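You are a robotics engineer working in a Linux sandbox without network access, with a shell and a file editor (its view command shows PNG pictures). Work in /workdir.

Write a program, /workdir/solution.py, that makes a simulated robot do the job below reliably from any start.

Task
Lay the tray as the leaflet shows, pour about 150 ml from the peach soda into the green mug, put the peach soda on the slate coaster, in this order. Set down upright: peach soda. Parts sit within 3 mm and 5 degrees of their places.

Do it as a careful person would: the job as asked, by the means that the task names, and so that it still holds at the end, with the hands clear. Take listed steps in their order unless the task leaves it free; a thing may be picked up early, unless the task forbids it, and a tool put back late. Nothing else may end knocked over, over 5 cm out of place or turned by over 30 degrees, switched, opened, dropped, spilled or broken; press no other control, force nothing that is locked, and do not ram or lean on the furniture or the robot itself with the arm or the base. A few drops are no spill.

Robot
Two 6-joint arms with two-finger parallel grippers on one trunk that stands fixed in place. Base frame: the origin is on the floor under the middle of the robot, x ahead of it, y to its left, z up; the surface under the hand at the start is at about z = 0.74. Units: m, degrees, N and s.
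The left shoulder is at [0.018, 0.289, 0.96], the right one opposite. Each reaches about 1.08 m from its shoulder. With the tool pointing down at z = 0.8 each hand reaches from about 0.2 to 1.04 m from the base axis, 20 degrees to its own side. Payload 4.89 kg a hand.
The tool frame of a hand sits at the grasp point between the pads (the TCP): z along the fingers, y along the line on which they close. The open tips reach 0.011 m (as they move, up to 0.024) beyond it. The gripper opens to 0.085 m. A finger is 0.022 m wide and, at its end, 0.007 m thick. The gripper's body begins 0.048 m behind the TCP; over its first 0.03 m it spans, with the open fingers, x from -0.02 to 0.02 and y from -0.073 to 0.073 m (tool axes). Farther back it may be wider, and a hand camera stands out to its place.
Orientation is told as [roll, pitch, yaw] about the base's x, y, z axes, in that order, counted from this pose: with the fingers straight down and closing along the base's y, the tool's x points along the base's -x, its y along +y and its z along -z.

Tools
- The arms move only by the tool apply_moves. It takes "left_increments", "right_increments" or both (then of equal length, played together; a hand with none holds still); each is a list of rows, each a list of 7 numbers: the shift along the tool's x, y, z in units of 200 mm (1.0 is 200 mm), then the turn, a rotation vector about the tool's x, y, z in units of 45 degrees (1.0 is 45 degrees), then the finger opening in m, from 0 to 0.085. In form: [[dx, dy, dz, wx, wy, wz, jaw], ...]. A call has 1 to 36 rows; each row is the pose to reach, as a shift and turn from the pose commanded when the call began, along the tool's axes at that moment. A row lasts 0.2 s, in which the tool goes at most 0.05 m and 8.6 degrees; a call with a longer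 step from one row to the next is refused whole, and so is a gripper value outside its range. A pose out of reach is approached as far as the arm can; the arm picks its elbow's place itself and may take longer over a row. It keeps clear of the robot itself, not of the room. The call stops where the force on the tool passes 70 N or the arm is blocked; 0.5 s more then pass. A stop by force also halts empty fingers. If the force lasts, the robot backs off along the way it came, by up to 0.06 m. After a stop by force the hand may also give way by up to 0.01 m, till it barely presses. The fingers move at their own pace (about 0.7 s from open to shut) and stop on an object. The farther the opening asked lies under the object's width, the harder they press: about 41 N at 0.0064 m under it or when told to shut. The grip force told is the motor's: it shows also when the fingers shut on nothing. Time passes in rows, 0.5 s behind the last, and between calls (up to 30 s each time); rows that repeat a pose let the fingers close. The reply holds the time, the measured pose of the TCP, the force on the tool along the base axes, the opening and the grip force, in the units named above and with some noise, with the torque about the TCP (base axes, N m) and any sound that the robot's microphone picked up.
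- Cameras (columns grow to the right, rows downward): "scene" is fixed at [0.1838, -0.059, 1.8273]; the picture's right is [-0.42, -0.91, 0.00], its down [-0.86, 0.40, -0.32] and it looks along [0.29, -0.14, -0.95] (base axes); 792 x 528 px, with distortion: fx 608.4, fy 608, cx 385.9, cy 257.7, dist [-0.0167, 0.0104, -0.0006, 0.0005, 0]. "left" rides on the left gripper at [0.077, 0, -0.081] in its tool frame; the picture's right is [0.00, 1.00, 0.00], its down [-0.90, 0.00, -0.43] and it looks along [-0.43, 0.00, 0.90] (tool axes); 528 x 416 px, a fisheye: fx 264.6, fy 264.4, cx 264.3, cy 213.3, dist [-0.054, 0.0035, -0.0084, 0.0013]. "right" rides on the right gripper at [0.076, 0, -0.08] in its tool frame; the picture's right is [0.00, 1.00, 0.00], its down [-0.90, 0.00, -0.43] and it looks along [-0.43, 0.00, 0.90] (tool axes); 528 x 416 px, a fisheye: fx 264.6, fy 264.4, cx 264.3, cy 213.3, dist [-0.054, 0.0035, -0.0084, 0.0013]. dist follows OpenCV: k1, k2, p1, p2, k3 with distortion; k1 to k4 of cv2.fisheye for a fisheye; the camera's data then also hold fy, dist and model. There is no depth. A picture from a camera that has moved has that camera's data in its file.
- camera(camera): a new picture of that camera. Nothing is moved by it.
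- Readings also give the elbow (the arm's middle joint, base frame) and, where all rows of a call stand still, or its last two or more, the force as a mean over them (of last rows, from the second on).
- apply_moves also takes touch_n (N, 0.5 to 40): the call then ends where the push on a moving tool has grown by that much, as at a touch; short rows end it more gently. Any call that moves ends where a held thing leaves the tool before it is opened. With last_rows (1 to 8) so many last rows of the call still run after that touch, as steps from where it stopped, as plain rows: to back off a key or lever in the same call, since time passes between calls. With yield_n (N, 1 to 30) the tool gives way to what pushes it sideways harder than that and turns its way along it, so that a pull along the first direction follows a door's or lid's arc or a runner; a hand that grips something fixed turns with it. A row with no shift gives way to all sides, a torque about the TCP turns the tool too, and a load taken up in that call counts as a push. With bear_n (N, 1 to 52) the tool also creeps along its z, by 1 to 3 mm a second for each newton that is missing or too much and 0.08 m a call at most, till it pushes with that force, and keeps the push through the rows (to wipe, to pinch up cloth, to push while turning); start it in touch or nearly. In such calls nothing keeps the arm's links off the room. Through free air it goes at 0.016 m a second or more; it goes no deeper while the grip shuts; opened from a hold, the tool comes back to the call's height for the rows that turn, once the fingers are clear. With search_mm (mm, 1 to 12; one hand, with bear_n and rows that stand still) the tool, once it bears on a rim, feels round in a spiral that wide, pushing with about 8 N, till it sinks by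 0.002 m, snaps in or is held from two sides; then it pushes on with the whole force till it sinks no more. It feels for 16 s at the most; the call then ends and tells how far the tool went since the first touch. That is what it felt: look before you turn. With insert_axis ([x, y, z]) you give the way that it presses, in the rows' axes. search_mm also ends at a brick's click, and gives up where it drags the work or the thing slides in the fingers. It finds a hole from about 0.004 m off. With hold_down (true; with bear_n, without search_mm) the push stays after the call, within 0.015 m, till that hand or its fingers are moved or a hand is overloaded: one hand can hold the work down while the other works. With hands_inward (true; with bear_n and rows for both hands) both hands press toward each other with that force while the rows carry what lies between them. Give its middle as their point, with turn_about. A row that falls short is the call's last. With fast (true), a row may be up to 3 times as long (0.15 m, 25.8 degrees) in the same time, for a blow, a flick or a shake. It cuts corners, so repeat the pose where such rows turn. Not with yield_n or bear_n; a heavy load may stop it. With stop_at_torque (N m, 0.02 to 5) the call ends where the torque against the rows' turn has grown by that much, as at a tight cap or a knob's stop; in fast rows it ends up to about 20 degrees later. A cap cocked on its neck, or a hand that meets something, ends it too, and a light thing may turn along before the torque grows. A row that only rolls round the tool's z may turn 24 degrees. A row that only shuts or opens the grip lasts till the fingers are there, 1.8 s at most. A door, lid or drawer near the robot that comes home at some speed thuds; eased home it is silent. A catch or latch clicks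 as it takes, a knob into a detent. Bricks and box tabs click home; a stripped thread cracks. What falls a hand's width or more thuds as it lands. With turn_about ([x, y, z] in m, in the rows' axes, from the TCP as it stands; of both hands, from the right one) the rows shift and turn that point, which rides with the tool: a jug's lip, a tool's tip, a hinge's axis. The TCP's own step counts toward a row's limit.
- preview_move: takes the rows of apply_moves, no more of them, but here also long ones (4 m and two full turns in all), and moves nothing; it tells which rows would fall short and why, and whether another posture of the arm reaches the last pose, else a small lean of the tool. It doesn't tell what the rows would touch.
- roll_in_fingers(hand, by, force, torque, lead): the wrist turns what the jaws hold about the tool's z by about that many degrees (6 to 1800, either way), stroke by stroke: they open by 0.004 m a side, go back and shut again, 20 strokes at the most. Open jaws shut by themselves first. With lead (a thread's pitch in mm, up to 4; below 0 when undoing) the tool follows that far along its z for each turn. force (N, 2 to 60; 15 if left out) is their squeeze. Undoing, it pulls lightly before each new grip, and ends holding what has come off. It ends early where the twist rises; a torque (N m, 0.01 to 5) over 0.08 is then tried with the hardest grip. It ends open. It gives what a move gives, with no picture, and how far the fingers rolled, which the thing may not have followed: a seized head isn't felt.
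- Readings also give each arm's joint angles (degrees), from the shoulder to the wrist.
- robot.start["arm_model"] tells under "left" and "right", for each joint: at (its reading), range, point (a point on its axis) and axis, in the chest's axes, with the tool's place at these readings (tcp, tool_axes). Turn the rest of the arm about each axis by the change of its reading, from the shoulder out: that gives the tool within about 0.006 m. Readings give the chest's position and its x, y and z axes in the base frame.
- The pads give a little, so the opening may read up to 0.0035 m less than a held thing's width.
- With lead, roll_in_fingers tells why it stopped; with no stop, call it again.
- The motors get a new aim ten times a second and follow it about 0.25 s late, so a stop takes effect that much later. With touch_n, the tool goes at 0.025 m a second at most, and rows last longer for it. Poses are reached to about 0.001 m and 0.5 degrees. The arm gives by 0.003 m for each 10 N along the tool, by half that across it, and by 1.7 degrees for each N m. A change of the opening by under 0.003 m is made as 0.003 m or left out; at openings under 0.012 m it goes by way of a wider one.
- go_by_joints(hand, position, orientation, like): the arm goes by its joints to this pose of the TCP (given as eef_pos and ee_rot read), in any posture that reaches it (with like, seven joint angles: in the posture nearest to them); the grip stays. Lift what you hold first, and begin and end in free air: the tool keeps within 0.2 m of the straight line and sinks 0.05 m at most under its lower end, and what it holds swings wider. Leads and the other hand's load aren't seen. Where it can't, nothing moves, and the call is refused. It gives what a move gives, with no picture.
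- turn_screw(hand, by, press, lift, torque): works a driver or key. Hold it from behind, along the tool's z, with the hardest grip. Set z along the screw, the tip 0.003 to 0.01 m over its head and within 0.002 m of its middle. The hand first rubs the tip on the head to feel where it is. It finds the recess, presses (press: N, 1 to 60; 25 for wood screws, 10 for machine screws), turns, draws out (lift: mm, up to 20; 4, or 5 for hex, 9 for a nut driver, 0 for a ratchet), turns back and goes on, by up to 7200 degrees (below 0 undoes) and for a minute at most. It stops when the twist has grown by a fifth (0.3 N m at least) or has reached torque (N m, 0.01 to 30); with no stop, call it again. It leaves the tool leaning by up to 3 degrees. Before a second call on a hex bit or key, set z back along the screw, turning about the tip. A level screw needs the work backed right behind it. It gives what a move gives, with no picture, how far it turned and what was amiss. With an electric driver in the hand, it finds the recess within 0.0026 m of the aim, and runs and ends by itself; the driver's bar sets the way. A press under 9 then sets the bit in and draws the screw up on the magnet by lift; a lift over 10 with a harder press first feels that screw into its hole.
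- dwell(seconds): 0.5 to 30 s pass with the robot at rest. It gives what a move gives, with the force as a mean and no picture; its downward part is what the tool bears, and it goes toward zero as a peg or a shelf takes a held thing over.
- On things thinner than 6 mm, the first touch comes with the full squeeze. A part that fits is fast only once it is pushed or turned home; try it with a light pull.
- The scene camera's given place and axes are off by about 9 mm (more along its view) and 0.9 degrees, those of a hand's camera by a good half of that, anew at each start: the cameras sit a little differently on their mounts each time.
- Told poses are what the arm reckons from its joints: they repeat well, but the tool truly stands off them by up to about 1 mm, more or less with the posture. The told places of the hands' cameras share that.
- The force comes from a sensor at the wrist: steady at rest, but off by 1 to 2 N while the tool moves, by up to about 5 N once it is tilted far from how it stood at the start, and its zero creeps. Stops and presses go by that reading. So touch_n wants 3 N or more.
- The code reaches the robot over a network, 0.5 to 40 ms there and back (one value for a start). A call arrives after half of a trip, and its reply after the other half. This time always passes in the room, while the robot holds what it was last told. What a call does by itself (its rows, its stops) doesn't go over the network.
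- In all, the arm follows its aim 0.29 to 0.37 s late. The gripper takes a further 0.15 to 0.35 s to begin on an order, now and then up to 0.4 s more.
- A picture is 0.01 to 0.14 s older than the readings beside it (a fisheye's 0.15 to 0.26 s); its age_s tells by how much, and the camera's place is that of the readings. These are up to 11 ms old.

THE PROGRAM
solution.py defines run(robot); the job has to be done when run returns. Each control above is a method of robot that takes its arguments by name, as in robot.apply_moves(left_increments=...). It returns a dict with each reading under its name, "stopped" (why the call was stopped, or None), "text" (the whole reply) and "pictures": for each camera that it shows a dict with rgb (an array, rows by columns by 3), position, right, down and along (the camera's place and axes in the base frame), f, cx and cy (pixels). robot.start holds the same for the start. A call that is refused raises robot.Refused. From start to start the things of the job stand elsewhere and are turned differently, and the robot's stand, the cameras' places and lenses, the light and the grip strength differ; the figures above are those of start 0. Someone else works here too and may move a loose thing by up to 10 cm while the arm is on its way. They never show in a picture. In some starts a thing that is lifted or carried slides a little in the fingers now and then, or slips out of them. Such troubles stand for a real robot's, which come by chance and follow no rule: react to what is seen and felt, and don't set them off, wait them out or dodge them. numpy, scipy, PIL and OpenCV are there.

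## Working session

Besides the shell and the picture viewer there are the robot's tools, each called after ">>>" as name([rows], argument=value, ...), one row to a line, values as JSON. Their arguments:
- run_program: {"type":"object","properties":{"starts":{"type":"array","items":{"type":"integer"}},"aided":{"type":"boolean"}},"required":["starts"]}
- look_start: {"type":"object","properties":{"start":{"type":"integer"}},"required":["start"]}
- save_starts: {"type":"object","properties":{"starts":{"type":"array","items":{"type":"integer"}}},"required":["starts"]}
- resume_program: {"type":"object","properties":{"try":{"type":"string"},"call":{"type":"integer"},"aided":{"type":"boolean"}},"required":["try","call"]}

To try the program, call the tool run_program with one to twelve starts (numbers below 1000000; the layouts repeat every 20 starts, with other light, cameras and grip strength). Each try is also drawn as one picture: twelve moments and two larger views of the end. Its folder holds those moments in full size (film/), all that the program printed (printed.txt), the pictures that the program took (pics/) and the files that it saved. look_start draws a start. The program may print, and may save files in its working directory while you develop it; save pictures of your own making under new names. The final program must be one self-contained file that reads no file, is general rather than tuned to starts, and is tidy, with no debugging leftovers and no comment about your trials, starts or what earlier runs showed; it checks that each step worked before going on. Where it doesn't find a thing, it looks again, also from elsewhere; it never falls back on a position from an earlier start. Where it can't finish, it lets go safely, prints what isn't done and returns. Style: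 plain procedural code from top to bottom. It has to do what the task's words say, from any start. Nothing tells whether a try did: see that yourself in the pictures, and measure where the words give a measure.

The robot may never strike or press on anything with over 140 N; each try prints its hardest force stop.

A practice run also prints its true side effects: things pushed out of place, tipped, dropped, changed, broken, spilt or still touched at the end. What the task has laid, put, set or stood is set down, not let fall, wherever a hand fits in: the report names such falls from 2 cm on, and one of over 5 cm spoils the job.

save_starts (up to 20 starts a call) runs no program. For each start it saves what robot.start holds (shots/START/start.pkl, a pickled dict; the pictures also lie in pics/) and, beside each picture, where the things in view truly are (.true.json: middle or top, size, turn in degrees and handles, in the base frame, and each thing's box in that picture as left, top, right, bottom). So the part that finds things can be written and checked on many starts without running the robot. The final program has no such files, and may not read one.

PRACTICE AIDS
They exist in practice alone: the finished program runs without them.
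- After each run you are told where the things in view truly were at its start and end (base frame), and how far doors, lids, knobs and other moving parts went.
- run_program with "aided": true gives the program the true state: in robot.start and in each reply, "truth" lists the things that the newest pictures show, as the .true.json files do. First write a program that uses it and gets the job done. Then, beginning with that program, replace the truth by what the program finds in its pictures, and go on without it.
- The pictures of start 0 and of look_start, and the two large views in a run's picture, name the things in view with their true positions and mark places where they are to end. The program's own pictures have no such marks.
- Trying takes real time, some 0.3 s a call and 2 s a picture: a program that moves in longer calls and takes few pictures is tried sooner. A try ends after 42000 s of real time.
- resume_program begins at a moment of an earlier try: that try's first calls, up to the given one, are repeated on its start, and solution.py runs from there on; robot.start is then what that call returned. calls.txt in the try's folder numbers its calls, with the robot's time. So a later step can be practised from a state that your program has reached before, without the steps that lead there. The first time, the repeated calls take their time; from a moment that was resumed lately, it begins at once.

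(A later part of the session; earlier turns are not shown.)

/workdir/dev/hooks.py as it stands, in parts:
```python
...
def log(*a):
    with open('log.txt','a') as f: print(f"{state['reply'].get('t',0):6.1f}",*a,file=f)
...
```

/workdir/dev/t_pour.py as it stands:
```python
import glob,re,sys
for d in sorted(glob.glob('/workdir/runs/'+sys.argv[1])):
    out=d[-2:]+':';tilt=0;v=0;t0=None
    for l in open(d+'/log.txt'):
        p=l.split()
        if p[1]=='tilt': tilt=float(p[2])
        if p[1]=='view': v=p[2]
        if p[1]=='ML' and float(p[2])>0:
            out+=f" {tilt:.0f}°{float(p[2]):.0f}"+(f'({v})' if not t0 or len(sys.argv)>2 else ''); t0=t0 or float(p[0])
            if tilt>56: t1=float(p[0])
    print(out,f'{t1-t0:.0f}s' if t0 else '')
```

>>> run_program(starts=[100,101,102,103,104,105,106,107,108,109], aided=true)

```text
start 100: the program ran to its end; ended at 883 s after 466 calls; force stops 0; side effects: none; picture: runs/017_start100/film.png
truly, at the start (base frame, m): cork saucer middle [0.383, -0.147, 0.748], turned 12.0 degrees; cork saucer middle [0.43, -0.349, 0.748], turned -68.0 degrees; green mug middle [0.414, 0.201, 0.784], turned 110.0 degrees; lime slice middle [0.415, 0.323, 0.78], turned 10.0 degrees; olive pot middle [0.54, -0.302, 0.765], turned 19.0 degrees; olive pot lid middle [0.404, -0.49, 0.756], turned 7.0 degrees; steel straw middle [0.547, 0.196, 0.826], turned -102.0 degrees; stirrer middle [0.567, 0.294, 0.816], turned -102.0 degrees; olive pick middle [0.557, 0.245, 0.792], turned -102.0 degrees; peach soda middle [0.587, -0.585, 0.847], turned -112.0 degrees; slate coaster top [0.573, -0.442, 0.748], turned 87.0 degrees; straw block middle [0.557, 0.245, 0.758], turned -102.0 degrees; drinks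 tray middle [0.54, -0.05, 0.76], turned -90.0 degrees; slate coaster middle [0.573, -0.442, 0.744], turned 87.0 degrees; garnish dish middle [0.45, 0.329, 0.76], turned -80.0 degrees; bottle cap middle [0.478, -0.564, 0.748], turned 154.0 degrees
truly, at the end (base frame, m): cork saucer middle [0.523, 0.022, 0.757], turned 28.0 degrees; cork saucer middle [0.523, -0.122, 0.757], turned -23.0 degrees; green mug middle [0.52, 0.038, 0.797], turned 94.0 degrees; lime slice middle [0.556, 0.018, 0.841], turned 9.0 degrees; olive pot middle [0.522, -0.122, 0.778], turned 34.0 degrees; olive pot lid middle [0.523, -0.122, 0.811], turned 70.0 degrees; steel straw middle [0.647, 0.065, 0.764], turned -125.0 degrees; stirrer middle [0.604, -0.051, 0.826], turned 158.0 degrees; olive pick middle [0.602, -0.18, 0.801], turned 105.0 degrees; peach soda middle [0.573, -0.442, 0.855], turned -110.0 degrees; slate coaster top [0.573, -0.442, 0.748], turned 87.0 degrees; bottle cap middle [0.478, -0.564, 0.748], turned 154.0 degrees
drops ['straw', 'stirrer', 'pick']
The straw slipped out of the fingers.
FAILED straw the straw does not go into its place
The stirrer slipped out of the fingers.
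The pick slipped out of the fingers.
About 153 ml are in the mug.
The tray is laid, the soda is poured and the bottle stands on the coaster.

start 101: the program ran to its end; ended at 1111 s after 503 calls; force stops 0; side effects: none; picture: runs/017_start101/film.png
truly, at the start (base frame, m): cork saucer middle [0.432, 0.07, 0.748], turned -115.0 degrees; cork saucer middle [0.701, -0.287, 0.748], turned -147.0 degrees; green mug middle [0.544, 0.219, 0.784], turned 95.0 degrees; lime slice middle [0.612, 0.369, 0.78], turned -2.0 degrees; olive pot middle [0.464, -0.138, 0.765], turned 138.0 degrees; olive pot lid middle [0.565, -0.297, 0.756], turned -97.0 degrees; steel straw middle [0.667, 0.171, 0.826], turned -110.0 degrees; stirrer middle [0.7, 0.265, 0.816], turned -110.0 degrees; olive pick middle [0.683, 0.218, 0.792], turned -110.0 degrees; peach soda middle [0.536, -0.417, 0.847], turned -114.0 degrees; slate coaster top [0.71, -0.457, 0.748], turned -108.0 degrees; straw block middle [0.683, 0.218, 0.758], turned -110.0 degrees; garnish dish middle [0.647, 0.368, 0.76], turned -92.0 degrees; drinks tray middle [0.64, -0.05, 0.76], turned -90.0 degrees; slate coaster middle [0.71, -0.457, 0.744], turned -108.0 degrees
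truly, at the end (base frame, m): cork saucer middle [0.623, 0.022, 0.757], turned -130.0 degrees; cork saucer middle [0.623, -0.122, 0.757], turned -121.0 degrees; green mug middle [0.623, 0.039, 0.797], turned 90.0 degrees; lime slice middle [0.657, 0.022, 0.841], turned 0.0 degrees; olive pot middle [0.623, -0.123, 0.778], turned 166.0 degrees; olive pot lid middle [0.623, -0.123, 0.811], turned -87.0 degrees; steel straw middle [0.433, 0.071, 0.744], turned 150.0 degrees; stirrer middle [0.731, 0.134, 0.747], turned -3.0 degrees; olive pick middle [0.701, -0.18, 0.801], turned 116.0 degrees; peach soda middle [0.71, -0.456, 0.855], turned -99.0 degrees; slate coaster top [0.71, -0.457, 0.748], turned -108.0 degrees; bottle cap middle [0.485, -0.534, 0.748], turned -159.0 degrees
drops ['straw', 'stirrer', 'pick']
The straw slipped out of the fingers.
FAILED straw the straw could not be seen from close by
The stirrer slipped out of the fingers.
FAILED stirrer the stirrer could not be seen from close by
The pick slipped out of the fingers.
About 154 ml are in the mug.
The tray is laid, the soda is poured and the bottle stands on the coaster.

start 102: the program ran to its end; ended at 840 s after 423 calls; force stops 0; side effects: none; picture: runs/017_start102/film.png
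truly, at the start (base frame, m): cork saucer middle [0.46, 0.135, 0.748], turned -133.0 degrees; cork saucer middle [0.611, -0.23, 0.748], turned -87.0 degrees; green mug middle [0.658, 0.373, 0.784], turned 87.0 degrees; lime slice middle [0.478, 0.399, 0.78], turned 19.0 degrees; olive pot middle [0.481, -0.151, 0.765], turned 143.0 degrees; olive pot lid middle [0.822, -0.21, 0.756], turned 114.0 degrees; steel straw middle [0.776, 0.261, 0.826], turned -89.0 degrees; stirrer middle [0.774, 0.361, 0.816], turned -89.0 degrees; olive pick middle [0.775, 0.311, 0.792], turned -89.0 degrees; peach soda middle [0.643, -0.406, 0.847], turned -75.0 degrees; slate coaster top [0.759, -0.333, 0.748], turned -89.0 degrees; garnish dish middle [0.511, 0.411, 0.76], turned -71.0 degrees; straw block middle [0.775, 0.311, 0.758], turned -89.0 degrees
truly, at the end (base frame, m): cork saucer middle [0.623, 0.123, 0.757], turned -149.0 degrees; cork saucer middle [0.622, -0.022, 0.757], turned -72.0 degrees; green mug middle [0.624, 0.14, 0.797], turned 89.0 degrees; lime slice middle [0.658, 0.122, 0.841], turned 0.0 degrees; olive pot middle [0.623, -0.022, 0.778], turned 157.0 degrees; olive pot lid middle [0.622, -0.023, 0.811], turned 114.0 degrees; steel straw middle [0.701, 0.179, 0.835], turned -61.0 degrees; stirrer middle [0.717, 0.089, 0.769], turned 118.0 degrees; olive pick middle [0.755, 0.183, 0.746], turned -168.0 degrees; peach soda middle [0.759, -0.332, 0.855], turned -53.0 degrees; slate coaster top [0.759, -0.333, 0.748], turned -89.0 degrees
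drops ['straw', 'stirrer', 'pick']
The straw slipped out of the fingers.
The stirrer slipped out of the fingers.
FAILED stirrer the stirrer could not be seen from close by
The pick slipped out of the fingers.
FAILED pick the right hand did not get where it was sent (out of reach)
About 150 ml are in the mug.
The tray is laid, the soda is poured and the bottle stands on the coaster.

start 103: the program ran to its end; ended at 819 s after 427 calls; force stops 0; side effects: none; picture: runs/017_start103/film.png
truly, at the start (base frame, m): cork saucer middle [0.661, 0.379, 0.748], turned 157.0 degrees; cork saucer middle [0.558, -0.194, 0.748], turned 91.0 degrees; green mug middle [0.849, 0.557, 0.784], turned 51.0 degrees; lime slice middle [0.495, 0.41, 0.78], turned -14.0 degrees; olive pot middle [0.657, -0.127, 0.765], turned 159.0 degrees; olive pot lid middle [0.823, -0.182, 0.756], turned -144.0 degrees; steel straw middle [0.793, 0.339, 0.826], turned -105.0 degrees; stirrer middle [0.819, 0.436, 0.816], turned -105.0 degrees; olive pick middle [0.806, 0.387, 0.792], turned -105.0 degrees; peach soda middle [0.561, -0.349, 0.847], turned -162.0 degrees; slate coaster top [0.679, -0.311, 0.748], turned 6.0 degrees; garnish dish middle [0.529, 0.402, 0.76], turned -104.0 degrees
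truly, at the end (base frame, m): cork saucer middle [0.672, 0.173, 0.757], turned 112.0 degrees; cork saucer middle [0.673, 0.028, 0.757], turned 76.0 degrees; green mug middle [0.672, 0.19, 0.797], turned 91.0 degrees; lime slice middle [0.707, 0.173, 0.841], turned 0.0 degrees; olive pot middle [0.672, 0.028, 0.778], turned -156.0 degrees; olive pot lid middle [0.673, 0.028, 0.811], turned -102.0 degrees; steel straw middle [0.751, 0.23, 0.835], turned -91.0 degrees; stirrer middle [0.816, 0.435, 0.817], turned -116.0 degrees; olive pick middle [0.882, 0.352, 0.746], turned 89.0 degrees; peach soda middle [0.679, -0.311, 0.855], turned -135.0 degrees; slate coaster top [0.679, -0.311, 0.748], turned 6.0 degrees; short slat middle [0.495, -0.94, 0.765], turned -90.0 degrees
drops ['straw', 'stirrer', 'pick']
The straw slipped out of the fingers.
The stirrer slipped out of the fingers.
FAILED stirrer the stirrer could not be seen from close by
The pick slipped out of the fingers.
FAILED pick the pick lies where no hand can take it
About 156 ml are in the mug.
The tray is laid, the soda is poured and the bottle stands on the coaster.

start 104: the program ran to its end; ended at 842 s after 406 calls; force stops 0; side effects: none; picture: runs/017_start104/film.png
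truly, at the start (base frame, m): cork saucer middle [0.651, 0.282, 0.748], turned 110.0 degrees; cork saucer middle [0.529, -0.314, 0.748], turned 32.0 degrees; green mug middle [0.935, 0.351, 0.784], turned -82.0 degrees; lime slice middle [0.554, 0.397, 0.78], turned 19.0 degrees; olive pot middle [0.543, -0.125, 0.765], turned 15.0 degrees; olive pot lid middle [0.684, -0.283, 0.756], turned -4.0 degrees; steel straw middle [0.826, 0.214, 0.826], turned -70.0 degrees; stirrer middle [0.792, 0.308, 0.816], turned -70.0 degrees; olive pick middle [0.809, 0.261, 0.792], turned -70.0 degrees; peach soda middle [0.739, -0.404, 0.847], turned 81.0 degrees; slate coaster top [0.83, -0.286, 0.748], turned -93.0 degrees; garnish dish middle [0.588, 0.409, 0.76], turned -71.0 degrees
truly, at the end (base frame, m): cork saucer middle [0.673, 0.071, 0.757], turned 95.0 degrees; cork saucer middle [0.673, -0.073, 0.757], turned 62.0 degrees; green mug middle [0.673, 0.089, 0.797], turned 89.0 degrees; lime slice middle [0.708, 0.072, 0.841], turned 0.0 degrees; olive pot middle [0.673, -0.073, 0.778], turned 49.0 degrees; olive pot lid middle [0.674, -0.073, 0.811], turned 18.0 degrees; steel straw middle [0.681, 0.12, 0.764], turned -60.0 degrees; stirrer middle [0.749, -0.003, 0.826], turned -25.0 degrees; olive pick middle [0.877, 0.007, 0.746], turned -168.0 degrees; peach soda middle [0.831, -0.288, 0.855], turned 92.0 degrees; slate coaster top [0.83, -0.286, 0.748], turned -93.0 degrees
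drops ['straw', 'stirrer', 'pick']
The straw slipped out of the fingers.
FAILED straw the straw lies where no hand can take it
The stirrer slipped out of the fingers.
FAILED stirrer the stirrer could not be seen from close by
The pick slipped out of the fingers.
FAILED pick the left hand did not get where it was sent (out of reach)
About 153 ml are in the mug.
The tray is laid, the soda is poured and the bottle stands on the coaster.

start 105: the program ran to its end; ended at 1084 s after 472 calls; force stops 0; side effects: none; picture: runs/017_start105/film.png
truly, at the start (base frame, m): cork saucer middle [0.458, 0.241, 0.748], turned -81.0 degrees; cork saucer middle [0.467, -0.018, 0.748], turned 11.0 degrees; green mug middle [0.578, 0.371, 0.784], turned -101.0 degrees; lime slice middle [0.428, 0.485, 0.78], turned -2.0 degrees; olive pot middle [0.755, -0.272, 0.765], turned 15.0 degrees; olive pot lid middle [0.776, -0.112, 0.756], turned 0.0 degrees; steel straw middle [0.699, 0.351, 0.826], turned -101.0 degrees; stirrer middle [0.718, 0.449, 0.816], turned -101.0 degrees; olive pick middle [0.708, 0.4, 0.792], turned -101.0 degrees; peach soda middle [0.5, -0.282, 0.847], turned -150.0 degrees; slate coaster top [0.628, -0.239, 0.748], turned 7.0 degrees; garnish dish middle [0.463, 0.483, 0.76], turned -92.0 degrees
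truly, at the end (base frame, m): cork saucer middle [0.619, 0.174, 0.757], turned -98.0 degrees; cork saucer middle [0.615, 0.031, 0.757], turned 9.0 degrees; green mug middle [0.62, 0.193, 0.797], turned 88.0 degrees; olive pot middle [0.617, 0.031, 0.778], turned 39.0 degrees; olive pot lid middle [0.617, 0.031, 0.811], turned 29.0 degrees; steel straw middle [0.457, 0.24, 0.744], turned 150.0 degrees; stirrer middle [0.693, 0.102, 0.826], turned 58.0 degrees; olive pick middle [0.708, -0.012, 0.766], turned 160.0 degrees; peach soda middle [0.628, -0.24, 0.855], turned 140.0 degrees; slate coaster top [0.628, -0.239, 0.748], turned 7.0 degrees; short slat middle [0.445, -0.94, 0.765], turned -90.0 degrees; garnish dish middle [0.463, 0.483, 0.76], turned -92.0 degrees; short slat middle [0.505, -0.94, 0.765], turned -90.0 degrees
drops ['straw', 'stirrer', 'pick']
The straw slipped out of the fingers.
FAILED straw the straw could not be seen from close by
The stirrer slipped out of the fingers.
The pick slipped out of the fingers.
FAILED pick the pick could not be seen from close by
About 154 ml are in the mug.
The tray is laid, the soda is poured and the bottle stands on the coaster.

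start 106: the program ran to its end; ended at 957 s after 490 calls; force stops 0; side effects: none; picture: runs/017_start106/film.png
truly, at the start (base frame, m): cork saucer middle [0.533, 0.384, 0.748], turned -84.0 degrees; cork saucer middle [0.506, -0.097, 0.748], turned -86.0 degrees; green mug middle [0.644, 0.397, 0.784], turned 79.0 degrees; lime slice middle [0.523, 0.56, 0.78], turned 10.0 degrees; olive pot middle [0.538, 0.101, 0.765], turned -59.0 degrees; olive pot lid middle [0.845, -0.1, 0.756], turned 136.0 degrees; steel straw middle [0.776, 0.425, 0.826], turned -71.0 degrees; stirrer middle [0.744, 0.52, 0.816], turned -71.0 degrees; olive pick middle [0.76, 0.472, 0.792], turned -71.0 degrees; peach soda middle [0.539, -0.298, 0.847], turned 42.0 degrees; slate coaster top [0.701, -0.203, 0.748], turned 20.0 degrees; garnish dish middle [0.558, 0.567, 0.76], turned -80.0 degrees; straw block middle [0.76, 0.472, 0.758], turned -71.0 degrees; drinks tray middle [0.69, 0.15, 0.76], turned -90.0 degrees
truly, at the end (base frame, m): cork saucer middle [0.672, 0.222, 0.757], turned -99.0 degrees; cork saucer middle [0.673, 0.078, 0.757], turned -72.0 degrees; green mug middle [0.672, 0.239, 0.797], turned 90.0 degrees; lime slice middle [0.707, 0.222, 0.841], turned 0.0 degrees; olive pot middle [0.672, 0.078, 0.778], turned -79.0 degrees; olive pot lid middle [0.673, 0.078, 0.811], turned 153.0 degrees; steel straw middle [0.751, 0.28, 0.835], turned -29.0 degrees; stirrer middle [0.862, 0.19, 0.747], turned 25.0 degrees; olive pick middle [0.751, 0.02, 0.801], turned -128.0 degrees; peach soda middle [0.702, -0.203, 0.855], turned 67.0 degrees; slate coaster top [0.701, -0.203, 0.748], turned 20.0 degrees; short slat middle [0.495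, -0.89, 0.765], turned -90.0 degrees; garnish dish middle [0.558, 0.567, 0.76], turned -80.0 degrees; short slat middle [0.555, -0.89, 0.765], turned -90.0 degrees
drops ['straw', 'stirrer', 'pick']
The straw slipped out of the fingers.
The stirrer slipped out of the fingers.
FAILED stirrer the stirrer could not be seen from close by
The pick slipped out of the fingers.
About 150 ml are in the mug.
The tray is laid, the soda is poured and the bottle stands on the coaster.

start 107: the program ran to its end; ended at 1093 s after 496 calls; force stops 0; side effects: none; picture: runs/017_start107/film.png
truly, at the start (base frame, m): cork saucer middle [0.379, 0.067, 0.748], turned -130.0 degrees; cork saucer middle [0.376, -0.352, 0.748], turned 126.0 degrees; green mug middle [0.537, 0.301, 0.784], turned -119.0 degrees; lime slice middle [0.335, 0.265, 0.78], turned 2.0 degrees; olive pot middle [0.369, -0.125, 0.765], turned -107.0 degrees; olive pot lid middle [0.491, -0.319, 0.756], turned 74.0 degrees; steel straw middle [0.64, 0.19, 0.826], turned -90.0 degrees; stirrer middle [0.64, 0.29, 0.816], turned -90.0 degrees; olive pick middle [0.64, 0.24, 0.792], turned -90.0 degrees; peach soda middle [0.446, -0.522, 0.847], turned -134.0 degrees; slate coaster top [0.68, -0.432, 0.748], turned -95.0 degrees; slate coaster middle [0.68, -0.432, 0.744], turned -95.0 degrees; straw block middle [0.64, 0.24, 0.758], turned -90.0 degrees; garnish dish middle [0.37, 0.266, 0.76], turned -88.0 degrees
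truly, at the end (base frame, m): cork saucer middle [0.523, 0.022, 0.757], turned -145.0 degrees; cork saucer middle [0.522, -0.122, 0.757], turned 142.0 degrees; green mug middle [0.524, 0.04, 0.797], turned 90.0 degrees; lime slice middle [0.557, 0.009, 0.841], turned -22.0 degrees; olive pot middle [0.523, -0.121, 0.778], turned -107.0 degrees; olive pot lid middle [0.524, -0.122, 0.811], turned 100.0 degrees; steel straw middle [0.601, 0.08, 0.835], turned -165.0 degrees; stirrer middle [0.67, 0.135, 0.747], turned 167.0 degrees; olive pick middle [0.669, -0.075, 0.746], turned -37.0 degrees; peach soda middle [0.68, -0.432, 0.855], turned 151.0 degrees; slate coaster top [0.68, -0.432, 0.748], turned -95.0 degrees; bottle cap middle [0.452, -0.62, 0.748], turned 166.0 degrees
drops ['straw', 'stirrer', 'pick']
The straw slipped out of the fingers.
The stirrer slipped out of the fingers.
FAILED stirrer the stirrer could not be seen from close by
The pick slipped out of the fingers.
FAILED pick the pick could not be seen from close by
About 154 ml are in the mug.
The tray is laid, the soda is poured and the bottle stands on the coaster.

start 108: the program ran to its end; ended at 681 s after 362 calls; force stops 0; side effects: none; picture: runs/017_start108/film.png
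truly, at the start (base frame, m): cork saucer middle [0.661, 0.484, 0.748], turned -9.0 degrees; cork saucer middle [0.366, -0.151, 0.748], turned 125.0 degrees; green mug middle [0.37, 0.212, 0.784], turned 105.0 degrees; lime slice middle [0.415, 0.339, 0.78], turned 29.0 degrees; olive pot middle [0.609, -0.183, 0.765], turned 120.0 degrees; olive pot lid middle [0.653, -0.342, 0.756], turned 175.0 degrees; steel straw middle [0.604, 0.27, 0.826], turned -62.0 degrees; stirrer middle [0.556, 0.358, 0.816], turned -62.0 degrees; olive pick middle [0.58, 0.314, 0.792], turned -62.0 degrees; peach soda middle [0.377, -0.294, 0.847], turned 45.0 degrees; slate coaster top [0.522, -0.358, 0.748], turned 83.0 degrees; garnish dish middle [0.446, 0.357, 0.76], turned -61.0 degrees; straw block middle [0.58, 0.314, 0.758], turned -62.0 degrees; drinks tray middle [0.54, 0.05, 0.76], turned -90.0 degrees
truly, at the end (base frame, m): cork saucer middle [0.515, 0.12, 0.757], turned -53.0 degrees; cork saucer middle [0.518, -0.023, 0.757], turned 141.0 degrees; green mug middle [0.513, 0.136, 0.797], turned 92.0 degrees; lime slice middle [0.548, 0.12, 0.841], turned 1.0 degrees; olive pot middle [0.516, -0.024, 0.778], turned 152.0 degrees; olive pot lid middle [0.515, -0.024, 0.811], turned -140.0 degrees; steel straw middle [0.605, 0.109, 0.759], turned 2.0 degrees; stirrer middle [0.593, 0.05, 0.825], turned 43.0 degrees; olive pick middle [0.598, -0.079, 0.801], turned 174.0 degrees; peach soda middle [0.52, -0.359, 0.855], turned 79.0 degrees; slate coaster top [0.522, -0.358, 0.748], turned 83.0 degrees; short slat middle [0.345, -0.99, 0.765], turned -90.0 degrees; short slat middle [0.405, -0.99, 0.765], turned -90.0 degrees; bottle cap middle [0.359, -0.418, 0.748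], turned 164.0 degrees
drops ['straw', 'stirrer', 'pick']
The straw slipped out of the fingers.
The straw slipped out of the fingers.
FAILED straw the straw lies where no hand can take it
The stirrer slipped out of the fingers.
The pick slipped out of the fingers.
About 158 ml are in the mug.
The tray is laid, the soda is poured and the bottle stands on the coaster.

start 109: the program ran to its end; ended at 836 s after 419 calls; force stops 0; side effects: none; picture: runs/017_start109/film.png
truly, at the start (base frame, m): cork saucer middle [0.648, 0.286, 0.748], turned -101.0 degrees; cork saucer middle [0.698, -0.229, 0.748], turned 125.0 degrees; green mug middle [0.75, 0.432, 0.784], turned 105.0 degrees; lime slice middle [0.534, 0.463, 0.78], turned 17.0 degrees; olive pot middle [0.557, -0.014, 0.765], turned -97.0 degrees; olive pot lid middle [0.909, -0.202, 0.756], turned -121.0 degrees; steel straw middle [0.847, 0.257, 0.826], turned -101.0 degrees; stirrer middle [0.867, 0.355, 0.816], turned -101.0 degrees; olive pick middle [0.857, 0.306, 0.792], turned -101.0 degrees; peach soda middle [0.653, -0.349, 0.847], turned -41.0 degrees; slate coaster top [0.887, -0.338, 0.748], turned -79.0 degrees; garnish dish middle [0.568, 0.473, 0.76], turned -73.0 degrees
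truly, at the end (base frame, m): cork saucer middle [0.722, 0.122, 0.757], turned -86.0 degrees; cork saucer middle [0.722, -0.022, 0.757], turned 141.0 degrees; green mug middle [0.722, 0.14, 0.797], turned 91.0 degrees; lime slice middle [0.757, 0.121, 0.841], turned -14.0 degrees; olive pot middle [0.722, -0.023, 0.778], turned -98.0 degrees; olive pot lid middle [0.723, -0.022, 0.811], turned -120.0 degrees; steel straw middle [0.897, 0.106, 0.744], turned -13.0 degrees; stirrer middle [0.867, 0.021, 0.759], turned -64.0 degrees; olive pick middle [0.893, 0.099, 0.752], turned 38.0 degrees; peach soda middle [0.889, -0.336, 0.855], turned -45.0 degrees; slate coaster top [0.887, -0.338, 0.748], turned -79.0 degrees
drops ['straw', 'stirrer', 'pick']
The straw slipped out of the fingers.
FAILED straw the right hand did not get where it was sent (out of reach)
The stirrer slipped out of the fingers.
FAILED stirrer the stirrer was not found
The pick slipped out of the fingers.
FAILED pick the pick could not be seen from close by
About 153 ml are in the mug.
The tray is laid, the soda is poured and the bottle stands on the coaster.
```

```bash
cd /workdir/dev; python3 t_pour.py '017*' | sed -E 's/^(..:).*(.{170})$/\1 \2/'; cat > sl.sh <<'E'
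#!/bin/bash
# sl.sh run from-regex to-regex : compact slice of a log
sed -n "/$2/,/$3/p" /workdir/runs/$1/log.txt | grep -v -E "route|slat" | awk '$2=="view"{v=$3;next}{print v,$0}' | sed -E 's/ +/ /g; s/\[ /[/g; s/the commanded pose is now the measured one//' | cut -c1-${4:-150}
E
chmod +x sl.sh; ./sl.sh 017_start101 "DROPPING straw" "FAILED stirrer"
```

```text
00: 88°162(v138) 89°48 90°70 90°80 90°88 91°98 55°102 55°101 55°101 55°101 55°101 88°99 90°107 91°107 93°118 94°128 94°138 95°158 55°162 55°154 55°154 55°153 36s
01: °25(v142) 87°35 88°56 89°76 89°91 89°101 90°104 90°115 55°112 55°112 55°112 55°112 55°107 87°112 88°115 90°114 92°127 92°136 93°146 93°157 55°157 55°154 55°153 55°154 38s
02: 86°28(v102) 87°51 88°74 88°90 88°99 89°109 89°115 90°121 55°124 55°122 55°122 55°121 55°121 87°122 88°128 89°130 90°136 91°144 92°152 55°156 55°149 55°150 55°150 37s
03: 82°37(v143) 82°1 83°24 86°59 86°63 87°88 87°102 55°106 55°106 55°107 55°107 55°107 84°106 86°108 88°120 89°130 89°143 90°152 55°157 55°156 55°155 55°156 36s
04: 86°23(v124) 87°49 88°69 88°84 88°93 89°103 89°111 55°106 55°107 55°111 55°107 55°107 86°109 88°110 89°112 91°121 92°139 93°154 55°156 55°156 55°151 55°152 38s
05: 86°26(v137) 87°25 88°37 89°75 90°88 55°88 55°1 55°91 55°89 55°91 87°90 89°92 91°98 92°111 93°136 93°147 55°153 55°153 55°153 55°154 35s
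06: 88°24(v130) 89°48 90°71 91°85 91°99 92°113 92°120 92°126 55°124 55°124 55°123 55°122 55°121 89°115 92°130 92°133 93°137 94°142 94°150 55°158 55°149 55°149 55°150 38s
07: °15(v128) 87°29 88°49 89°69 90°90 90°104 91°113 91°121 92°127 55°127 55°124 55°126 55°124 55°122 89°127 89°129 90°129 92°131 93°133 94°156 55°161 55°154 55°154 55°154 40s
08: 82°22(v97) 83°20 84°42 85°63 86°80 87°98 87°112 88°124 88°130 55°130 55°128 55°127 55°127 55°130 85°133 86°135 87°135 88°135 89°146 90°155 55°164 55°156 55°157 55°158 42s
09: 82°31(v112) 82°16 84°29 86°52 87°80 87°98 87°110 55°112 55°110 55°109 55°109 55°110 84°106 86°113 88°117 89°127 90°143 90°153 55°157 55°152 55°152 55°153 35s
 241.0 !!DROPPING straw 2
 244.5 !!SLID straw [-47.2 -55.2 142. ] ttilt 90
 244.5 move right off [0.2 -0.3 0. ] F [-0.7 0.4 0. ] 
v37 247.0 !!fallen straw 1 [760. 68.8 760. ] tilt 92.6 yaw -77.6 | err [-8. 14.8 16. ] ttilt 90
v40 269.6 !!fallen straw 3 [767.4 52.7 743.9] tilt 89.2 yaw -76.7 | err [-0.6 -1.3 -0.1] ttilt 90
v40 269.6 plan straw 101 ('right', 45, 0)
v40 269.6 !!lay in the open straw
v40 269.6 plan straw 1 ('right', 45, 0)
v40 269.6 plan straw 5 ('left', -75, 180)
v40 269.6 plan straw 6 ('left', -75, 180)
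v40 269.6 plan straw 5 ('left', -75, 180)
v40 269.6 plan straw 1 ('left', 45, 0)
v40 269.6 plan straw 7 ('left', -75, 180)
v40 269.6 plan straw 102 ('right', 45, 0)
v40 269.6 plan straw 1 ('left', 45, 0)
v40 269.6 plan straw 4 ('left', 45, 0)
v40 269.6 plan straw 12 ('left', -75, 180)
v40 269.6 plan straw 2 ('right', 45, 0)
v40 269.6 plan straw 1 ('left', 45, 0)
v40 269.6 plan straw 9 ('left', 45, 0)
v40 291.1 move right off [-0.5 0.2 0.4] F [-2. 0.3 2.3] 
v40 294.0 jaw right 3.0 7.6 N 20.4
v40 302.0 move right off [-0. -0.2 0.5] F [-1.2 -0.1 2.3] 
v40 303.7 jaw right 35.0 34.8 N 0.1
v41 310.0 !!fallen straw 1 [434. 70.8 739.3] tilt 90.5 yaw 60.4 | err [1. -0.2 -4.7] ttilt 90
v44 333.4 !!fallen straw 3 [431.9 71. 743.9] tilt 90.2 yaw 59.6 | err [-1.1 -0. -0.1] ttilt 90
v44 333.4 plan straw 1 ('left', 45, 0)
v45 343.9 there straw q 0.56 [431.2 71.1 743.9] tilt 90.2 yaw 59.5 | err [-1.8 0.1 -0.1] ttilt 90
v46 345.5 !!NOT there straw q 0.40 [431.2 71.1 743.9] tilt 90.2 yaw 59.5 | err [-1.8 0.1 -0.1] ttilt 90
v47 351.7 !!fallen straw 1 [431.2 70.7 747.5] tilt 84.6 yaw 61.1 | err [-1.8 -0.3 3.5] ttilt 90
v50 367.8 !!fallen straw 3 [432.4 71.8 744. ] tilt 90.4 yaw -120.3 | err [-0.6 0.8 -0. ] ttilt 90
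v50 367.8 plan straw 1 ('left', 45, 0)
v51 378.2 there straw q 0.56 [432.1 70.7 744. ] tilt 89.6 yaw -119.4 | err [-0.9 -0.3 -0. ] ttilt 90
v52 379.7 !!NOT there straw q 0.46 [432.1 70.7 744. ] tilt 89.6 yaw -119.4 | err [-0.9 -0.3 -0. ] ttilt 90
v53 385.7 !!fallen straw 1 [432.6 70.5 739.3] tilt 89.7 yaw -120.1 | err [-0.4 -0.5 -4.7] ttilt 90
v56 402.0 !!fallen straw 3 [431.9 71.3 744.2] tilt 90.1 yaw 59.6 | err [-1.1 0.3 0.2] ttilt 90
v56 402.0 plan straw 1 ('left', 45, 0)
v57 412.5 !!NOT there straw q 0.52 [431.9 71.3 744.2] tilt 90.1 yaw 59.6 | err [-1.1 0.3 0.2] ttilt 90
v58 418.5 !!fallen straw 1 [432.9 70.6 740.2] tilt 90.0 yaw -119.9 | err [-0.1 -0.4 -3.8] ttilt 90
v61 434.7 !!fallen straw 3 [432. 71.2 744.6] tilt 90.3 yaw 59.7 | err [-1. 0.2 0.6] ttilt 90
v61 434.7 plan straw 1 ('left', 45, 0)
v62 445.0 !!NOT there straw q 0.44 [432. 71.2 744.6] tilt 90.3 yaw 59.7 | err [-1. 0.2 0.6] ttilt 90
v63 451.0 !!fallen straw 1 [411.2 33. 740.8] tilt 90.2 yaw -120.2 | err [-21.8 -38. -3.2] ttilt 90
v66 467.3 !!fallen straw 3 [432.1 71. 744.4] tilt 91.5 yaw -120.7 | err [-0.9 -0. 0.4] ttilt 90
v66 467.3 plan straw 1 ('left', 45, 0)
v67 477.5 there straw q 0.69 [431.5 71.1 744.4] tilt 88.5 yaw -120.5 | err [-1.5 0.1 0.4] ttilt 90
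v68 479.0 !!NOT there straw q 0.54 [431.5 71.1 744.4] tilt 88.5 yaw -120.5 | err [-1.5 0.1 0.4] ttilt 90
v69 485.2 !!fallen straw 1 [311.2 571.1 764.1] tilt 88.3 yaw -178.5 | err [-121.8 500.1 20.1] ttilt 90
v72 500.1 !!fallen straw 3 [433. 70.5 747.9] tilt 87.8 yaw -118.2 | err [-0. -0.5 3.9] ttilt 90
v72 500.1 !!FAILED straw the straw could not be seen from close by
v72 500.1 plan stirrer 1 ('left', 0, 75)
v73 505.4 there stirrer q 1.00 [698.8 265.4 816.5] tilt 0.1 yaw -19.5 | err [-1.2 0.4 0.5] ttilt 0
v74 507.0 there stirrer q 0.97 [699.1 265.7 816.5] tilt 0.2 yaw -19.6 | err [-0.9 0.7 0.5] ttilt 0
v74 510.0 move left off [0.2 -0.7 0. ] F [0.4 -1.4 -0.5] 
v74 512.9 jaw left 13.0 17.6 N 18.2
v74 514.4 !!DROPPING stirrer 3
v74 518.1 !!SLID stirrer [50.2 18. 187.5] ttilt 88
v74 518.1 move left off [82.7 184.8 58.9] F [0.2 -1. -0.2] 
v75 520.2 !!fallen stirrer 1 [730.5 132.5 742.8] tilt 90.8 yaw 98.2 | err [-0.5 -1.5 -4.2] ttilt 88
v78 535.5 !!fallen stirrer 3 [729.5 134.2 747.2] tilt 87.5 yaw -82.1 | err [-1.5 0.2 0.2] ttilt 88
v78 535.5 plan stirrer 101 ('right', 45, 0)
v78 535.5 !!lay in the open stirrer
v78 535.5 plan stirrer 1 ('right', 45, 0)
v78 535.5 plan stirrer 5 ('right', -65, 180)
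v78 535.5 plan stirrer 8 ('right', 75, 0)
v78 535.5 plan stirrer 18 ('left', 75, 0)
v78 535.5 plan stirrer 16 ('left', -75, 180)
v78 535.5 plan stirrer 3 ('left', 45, 0)
v78 535.5 plan stirrer 102 ('right', 45, 0)
v78 535.5 plan stirrer 4 ('right', 55, 0)
v78 535.5 plan stirrer 1 ('right', 45, 0)
v78 535.5 plan stirrer 1 ('right', 45, 0)
v78 535.5 plan stirrer 1 ('left', 45, 0)
v78 535.5 plan stirrer 9 ('right', -65, 180)
v78 535.5 plan stirrer 15 ('right', 75, 0)
v78 535.5 plan stirrer 2 ('right', 45, 0)
v78 535.5 plan stirrer 1 ('left', 45, 0)
v78 535.5 plan stirrer 16 ('left', 45, 0)
v78 555.7 move right off [0.3 -0.4 0.1] F [-0.1 -0.1 -0.5] 
v78 558.5 jaw right 13.0 12.8 N 0.2
v78 560.1 jaw right 40.0 40.8 N 0.0
v79 567.0 !!fallen stirrer 1 [731.4 134.8 746.4] tilt 88.8 yaw -81.8 | err [0.4 0.8 -0.6] ttilt 88
v82 589.5 !!fallen stirrer 3 [729.5 134. 746.7] tilt 87.3 yaw -82.0 | err [-1.5 0. -0.3] ttilt 88
v82 589.5 plan stirrer 101 ('right', 45, 0)
v82 589.5 !!lay in the open stirrer
v82 589.5 plan stirrer 1 ('right', 45, 0)
v82 589.5 plan stirrer 5 ('right', -65, 180)
v82 589.5 plan stirrer 8 ('right', 75, 0)
v82 589.5 plan stirrer 18 ('left', 75, 0)
v82 589.5 plan stirrer 16 ('left', -75, 180)
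v82 589.5 plan stirrer 3 ('left', 45, 0)
v82 589.5 plan stirrer 102 ('right', 45, 0)
v82 589.5 plan stirrer 4 ('right', 55, 0)
v82 589.5 plan stirrer 1 ('right', 45, 0)
v82 589.5 plan stirrer 1 ('right', 45, 0)
v82 589.5 plan stirrer 1 ('left', 45, 0)
v82 589.5 plan stirrer 9 ('right', -65, 180)
v82 589.5 plan stirrer 15 ('right', 75, 0)
v82 589.5 plan stirrer 2 ('right', 45, 0)
v82 589.5 plan stirrer 1 ('left', 45, 0)
v82 589.5 plan stirrer 16 ('left', 45, 0)
v82 609.8 move right off [0.4 -0. -0.6] F [-0.4 -0.2 -0.5] 
v82 612.6 jaw right 13.0 13.6 N 0.1
v82 614.2 jaw right 40.0 40.4 N 0.1
v83 621.0 !!fallen stirrer 1 [731.9 134.7 745.7] tilt 88.9 yaw -81.7 | err [0.9 0.7 -1.3] ttilt 88
v86 643.4 !!fallen stirrer 3 [729.4 134.3 746.8] tilt 87.6 yaw -81.7 | err [-1.6 0.3 -0.2] ttilt 88
v86 643.4 plan stirrer 101 ('right', 45, 0)
v86 643.4 !!lay in the open stirrer
v86 643.4 plan stirrer 1 ('right', 45, 0)
v86 643.4 plan stirrer 5 ('right', -65, 180)
v86 643.4 plan stirrer 8 ('right', 75, 0)
v86 643.4 plan stirrer 18 ('left', 75, 0)
v86 643.4 plan stirrer 16 ('left', -75, 180)
v86 643.4 plan stirrer 3 ('left', 45, 0)
v86 643.4 plan stirrer 102 ('right', 45, 0)
v86 643.4 plan stirrer 4 ('right', 55, 0)
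v86 643.4 plan stirrer 1 ('right', 45, 0)
v86 643.4 plan stirrer 1 ('right', 45, 0)
v86 643.4 plan stirrer 1 ('left', 45, 0)
v86 643.4 plan stirrer 9 ('right', -65, 180)
v86 643.4 plan stirrer 15 ('right', 75, 0)
v86 643.4 plan stirrer 2 ('right', 45, 0)
v86 643.4 plan stirrer 1 ('left', 45, 0)
v86 643.4 plan stirrer 16 ('left', 45, 0)
v86 664.2 move right off [-0. -0. -0.1] F [-0.6 0.1 -0.6] 
v86 667.0 jaw right 13.0 13.2 N 0.0
v86 668.6 jaw right 40.0 40.4 N 0.1
v87 675.5 !!fallen stirrer 1 [731.6 135.1 746.6] tilt 88.9 yaw -81.8 | err [0.6 1.1 -0.4] ttilt 88
v90 698.0 !!fallen stirrer 3 [729.4 134.1 746.4] tilt 85.7 yaw -82.1 | err [-1.6 0.1 -0.6] ttilt 88
v90 698.0 plan stirrer 101 ('right', 45, 0)
v90 698.0 !!lay in the open stirrer
v90 698.0 plan stirrer 1 ('right', 45, 0)
v90 698.0 plan stirrer 5 ('right', -65, 180)
v90 698.0 plan stirrer 8 ('right', 75, 0)
v90 698.0 plan stirrer 18 ('left', 75, 0)
v90 698.0 plan stirrer 16 ('left', -75, 180)
v90 698.0 plan stirrer 3 ('left', 45, 0)
v90 698.0 plan stirrer 102 ('right', 45, 0)
v90 698.0 plan stirrer 4 ('right', 55, 0)
v90 698.0 plan stirrer 1 ('right', 45, 0)
v90 698.0 plan stirrer 1 ('right', 45, 0)
v90 698.0 plan stirrer 1 ('left', 45, 0)
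v90 698.0 plan stirrer 9 ('right', -65, 180)
v90 698.0 plan stirrer 15 ('right', 75, 0)
v90 698.0 plan stirrer 2 ('right', 45, 0)
v90 698.0 plan stirrer 1 ('left', 45, 0)
v90 698.0 plan stirrer 16 ('left', 45, 0)
v90 718.4 move right off [0.2 -0.3 -0.2] F [-0.8 0.6 -0.5] 
v90 721.2 jaw right 13.0 12.8 N 0.1
v90 722.9 jaw right 40.0 40.8 N 0.1
v91 729.8 !!fallen stirrer 1 [731.7 135.5 745.5] tilt 87.2 yaw -82.5 | err [0.7 1.5 -1.5] ttilt 88
v94 752.5 !!fallen stirrer 3 [729.5 134.5 746.9] tilt 87.4 yaw -81.9 | err [-1.5 0.5 -0.1] ttilt 88
v94 752.5 plan stirrer 101 ('right', 45, 0)
v94 752.5 !!lay in the open stirrer
v94 752.5 plan stirrer 1 ('right', 45, 0)
v94 752.5 plan stirrer 5 ('right', -65, 180)
v94 752.5 plan stirrer 8 ('right', 75, 0)
v94 752.5 plan stirrer 18 ('left', 75, 0)
v94 752.5 plan stirrer 16 ('left', -75, 180)
v94 752.5 plan stirrer 3 ('left', 45, 0)
v94 752.5 plan stirrer 102 ('right', 45, 0)
v94 752.5 plan stirrer 4 ('right', 55, 0)
v94 752.5 plan stirrer 1 ('right', 45, 0)
v94 752.5 plan stirrer 1 ('right', 45, 0)
v94 752.5 plan stirrer 1 ('left', 45, 0)
v94 752.5 plan stirrer 9 ('right', -65, 180)
v94 752.5 plan stirrer 15 ('right', 75, 0)
v94 752.5 plan stirrer 2 ('right', 45, 0)
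v94 752.5 plan stirrer 1 ('left', 45, 0)
v94 752.5 plan stirrer 16 ('left', 45, 0)
v94 773.0 move right off [0.7 0.2 0.2] F [-1.1 -0.2 0.2] 
v94 775.8 jaw right 13.0 12.8 N 0.0
v94 777.6 jaw right 40.0 40.0 N 0.1
v95 784.4 !!fallen stirrer 1 [731.7 135.5 746. ] tilt 88.5 yaw -81.7 | err [0.7 1.5 -1. ] ttilt 88
v98 806.9 !!fallen stirrer 3 [729.5 133.9 746.9] tilt 87.8 yaw -81.9 | err [-1.5 -0.1 -0.1] ttilt 88
v98 806.9 plan stirrer 101 ('right', 45, 0)
v98 806.9 !!lay in the open stirrer
v98 806.9 plan stirrer 1 ('right', 45, 0)
v98 806.9 plan stirrer 5 ('right', -65, 180)
v98 806.9 plan stirrer 8 ('right', 75, 0)
v98 806.9 plan stirrer 18 ('left', 75, 0)
v98 806.9 plan stirrer 16 ('left', -75, 180)
v98 806.9 plan stirrer 3 ('left', 45, 0)
v98 806.9 plan stirrer 102 ('right', 45, 0)
v98 806.9 plan stirrer 4 ('right', 55, 0)
v98 806.9 plan stirrer 1 ('right', 45, 0)
v98 806.9 plan stirrer 1 ('right', 45, 0)
v98 806.9 plan stirrer 1 ('left', 45, 0)
v98 806.9 plan stirrer 9 ('right', -65, 180)
v98 806.9 plan stirrer 15 ('right', 75, 0)
v98 806.9 plan stirrer 2 ('right', 45, 0)
v98 806.9 plan stirrer 1 ('left', 45, 0)
v98 806.9 plan stirrer 16 ('left', 45, 0)
v98 827.2 move right off [0.6 -0.1 0. ] F [-1.2 0.5 -0.1] 
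v98 829.9 jaw right 13.0 13.2 N 0.0
v98 831.4 jaw right 40.0 40.0 N 0.1
v99 838.2 !!fallen stirrer 1 [731.9 134.9 746.4] tilt 89.2 yaw -81.7 | err [0.9 0.9 -0.6] ttilt 88
v102 860.7 !!fallen stirrer 3 [729.6 134.5 747.6] tilt 87.7 yaw -82.0 | err [-1.4 0.5 0.6] ttilt 88
v102 860.7 !!FAILED stirrer the stirrer could not be seen from close by
```

```bash
cd /workdir/dev; sed -i 's/"route|slat"/"route|slat|plan |fallen [a-z]+ 1 |there tray"/' sl.sh; ./sl.sh 017_start100 "DROPPING straw" "FAILED straw" 125 | awk '/TOUCH/{c++; if(c%8!=1) next} {print}' | head -60; echo; grep -h -E "MOVED (drinks tray|lime)" ../runs/017_*/log.txt | head
```

```text
 214.7 !!DROPPING straw 0
 217.8 !!SLID straw [59. -20.8 140.8] ttilt 94
 217.8 move right off [-13.7 28.6 20.1] F [0.2 -0.2 0.7] 
v38 243.3 !!fallen straw 3 [550. 55.6 764.4] tilt 85.8 yaw 127.8 | err [-1. -1.4 -0.6] ttilt 94
v39 251.1 there straw q 0.58 [551. 56.5 764.4] tilt 94.2 yaw 128.9 | err [0. -0.5 -0.6] ttilt 94
v40 252.7 !!NOT there straw q 0.54 [551. 56.5 764.4] tilt 94.2 yaw 128.9 | err [0. -0.5 -0.6] ttilt 94
v44 271.3 !!fallen straw 3 [551.4 56.4 766.3] tilt 104.8 yaw 122.2 | err [0.4 -0.6 1.3] ttilt 94
v45 283.0 !!NOT there straw q 0.35 [551.4 56.4 766.3] tilt 104.8 yaw 122.2 | err [0.4 -0.6 1.3] ttilt 94
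v49 307.8 !!fallen straw 3 [550.2 56.3 765.9] tilt 101.7 yaw 123.3 | err [-0.8 -0.7 0.9] ttilt 94
v50 317.6 !!NOT there straw q 0.25 [550.2 56.3 765.9] tilt 101.7 yaw 123.3 | err [-0.8 -0.7 0.9] ttilt 94
v54 336.3 !!fallen straw 3 [602.8 80.5 836.1] tilt 0.0 yaw -0.0 | err [51.8 23.5 71.1] ttilt 94
v55 347.6 !!NOT there straw q 0.00 [602.8 80.5 836.1] tilt 0.0 yaw -0.0 | err [51.8 23.5 71.1] ttilt 94
v59 372.7 !!fallen straw 3 [549.8 56. 764.5] tilt 84.6 yaw 127.6 | err [-1.2 -1. -0.5] ttilt 94
v60 386.7 there straw q 0.65 [550.7 56.9 764.5] tilt 84.6 yaw 128.9 | err [-0.3 -0.1 -0.5] ttilt 94
v61 388.2 there straw q 0.65 [551.2 56.9 764.5] tilt 84.6 yaw 128.7 | err [0.2 -0.1 -0.5] ttilt 94
v61 391.2 move right off [0.4 -0. -0. ] F [0.2 -1.3 0.6] 
v61 398.1 jaw right 3.0 7.9 N 8.2
v61 405.8 !!SLID straw [-1.2 -0.7 1.7] ttilt 168
v62 405.8 load straw q 0.65 d [0. 0. 0.] [600.8 80.2 886.1] tilt 0.4 yaw 45.4 | err [-12.2 -9.8 -0.9] ttilt 168
v62 407.9 move right off [0.1 0.3 -0. ] F [-0.9 0.7 0.9] 
v62 411.4 move right off [0.2 0.2 14.6] F [-1.3 1.2 0.7] TOUCH 
v62 411.4 lower [0.2 0.2 6.6] [45. 44.7 0. ]
v62 413.1 jaw right 35.0 35.3 N 0.0
v63 418.1 !!NOT there straw q 0.00 [600.7 79.9 835.1] tilt 0.0 yaw 0.1 | err [-45.3 13.9 71.1] ttilt 105
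v67 443.4 !!fallen straw 3 [645.6 65.4 764.4] tilt 105.5 yaw -150.2 | err [-0.4 -0.6 0.4] ttilt 105
v67 443.4 !!SITS NOT straw 15.72 [-22. -52.8 30.7] tilt 105.5
v68 449.0 there straw q 0.75 [646.9 65.9 764.4] tilt 105.5 yaw -151.0 | err [0.9 -0.1 0.4] ttilt 105
v69 450.5 there straw q 0.69 [647.1 66.2 764.4] tilt 105.5 yaw -150.9 | err [1.1 0.2 0.4] ttilt 105
v69 453.4 move left off [-0.2 -0.4 -0.1] F [-0.4 -0.4 1. ] 
v69 460.4 jaw left 3.0 7.9 N 8.4
v70 467.6 load straw q 0.69 d [0. 0. 0.] [600.7 80.3 885.4] tilt 0.2 yaw -30.4 | err [-0.3 0.3 0.4] ttilt 1
v70 467.6 spot tray False [539.9 -50.1 760.6] tilt 0.0 yaw 0.1 | err [-0.1 -0.1 0.6] ttilt 0
v71 475.9 spot tray True [539.4 -49.5 760.5] tilt 0.0 yaw -0.0
v72 481.8 load straw q 0.09 d [0. 0. 0.] [599.6 80.2 884.4] tilt 0.3 yaw -30.0 | err [-0.4 0.2 0.4] ttilt 1
v72 481.8 spot tray False [539.4 -49.5 760.5] tilt 0.0 yaw -0.0 | err [-0.6 0.5 0.5] ttilt 0
v73 488.7 spot tray True [539.2 -49.8 760.5] tilt 0.0 yaw -0.0
v74 494.6 load straw q 0.54 d [0. 0. 0.] [601. 80.5 886.4] tilt 0.1 yaw -29.9 | err [-1. 0.5 0.4] ttilt 1
v74 494.6 spot tray False [539.2 -49.8 760.5] tilt 0.0 yaw -0.0 | err [-0.8 0.2 0.5] ttilt 0
v75 501.6 spot tray True [539.3 -49.5 760.5] tilt 0.0 yaw -0.1
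v76 507.5 load straw q 0.11 d [0. 0. 0.] [602.1 81.7 886. ] tilt 0.2 yaw -30.0 | err [-0.9 0.7 1. ] ttilt 1
v76 507.5 spot tray False [539.3 -49.5 760.5] tilt 0.0 yaw -0.1 | err [-0.7 0.5 0.5] ttilt 0
v77 514.2 spot tray True [539.1 -49.7 760.5] tilt 0.0 yaw -0.0
v77 514.2 !!FAILED straw the straw does not go into its place

 291.1 !!MOVED lime slice [657. 173. 841.] [0.62, 0.176, 0.764] 90
 715.3 !!MOVED lime slice [620. 177. 764.] [0.616, 0.179, 0.764] 90
 715.3 !!MOVED drinks tray [640. 100. 760.] [0.633, 0.101, 0.76] 0
 773.4 !!MOVED drinks tray [633. 101. 760.] [0.637, 0.101, 0.76] 0
 875.8 !!MOVED drinks tray [640. 101. 760.] [0.635, 0.102, 0.76] 0
 235.4 !!MOVED lime slice [559.  23. 841.] [0.557, 0.009, 0.841] 1
 261.9 !!MOVED lime slice [558. 123. 841.] [0.548, 0.12, 0.841] 1
 261.9 !!MOVED drinks tray [540.  50. 760.] [0.532, 0.049, 0.76] 0
```

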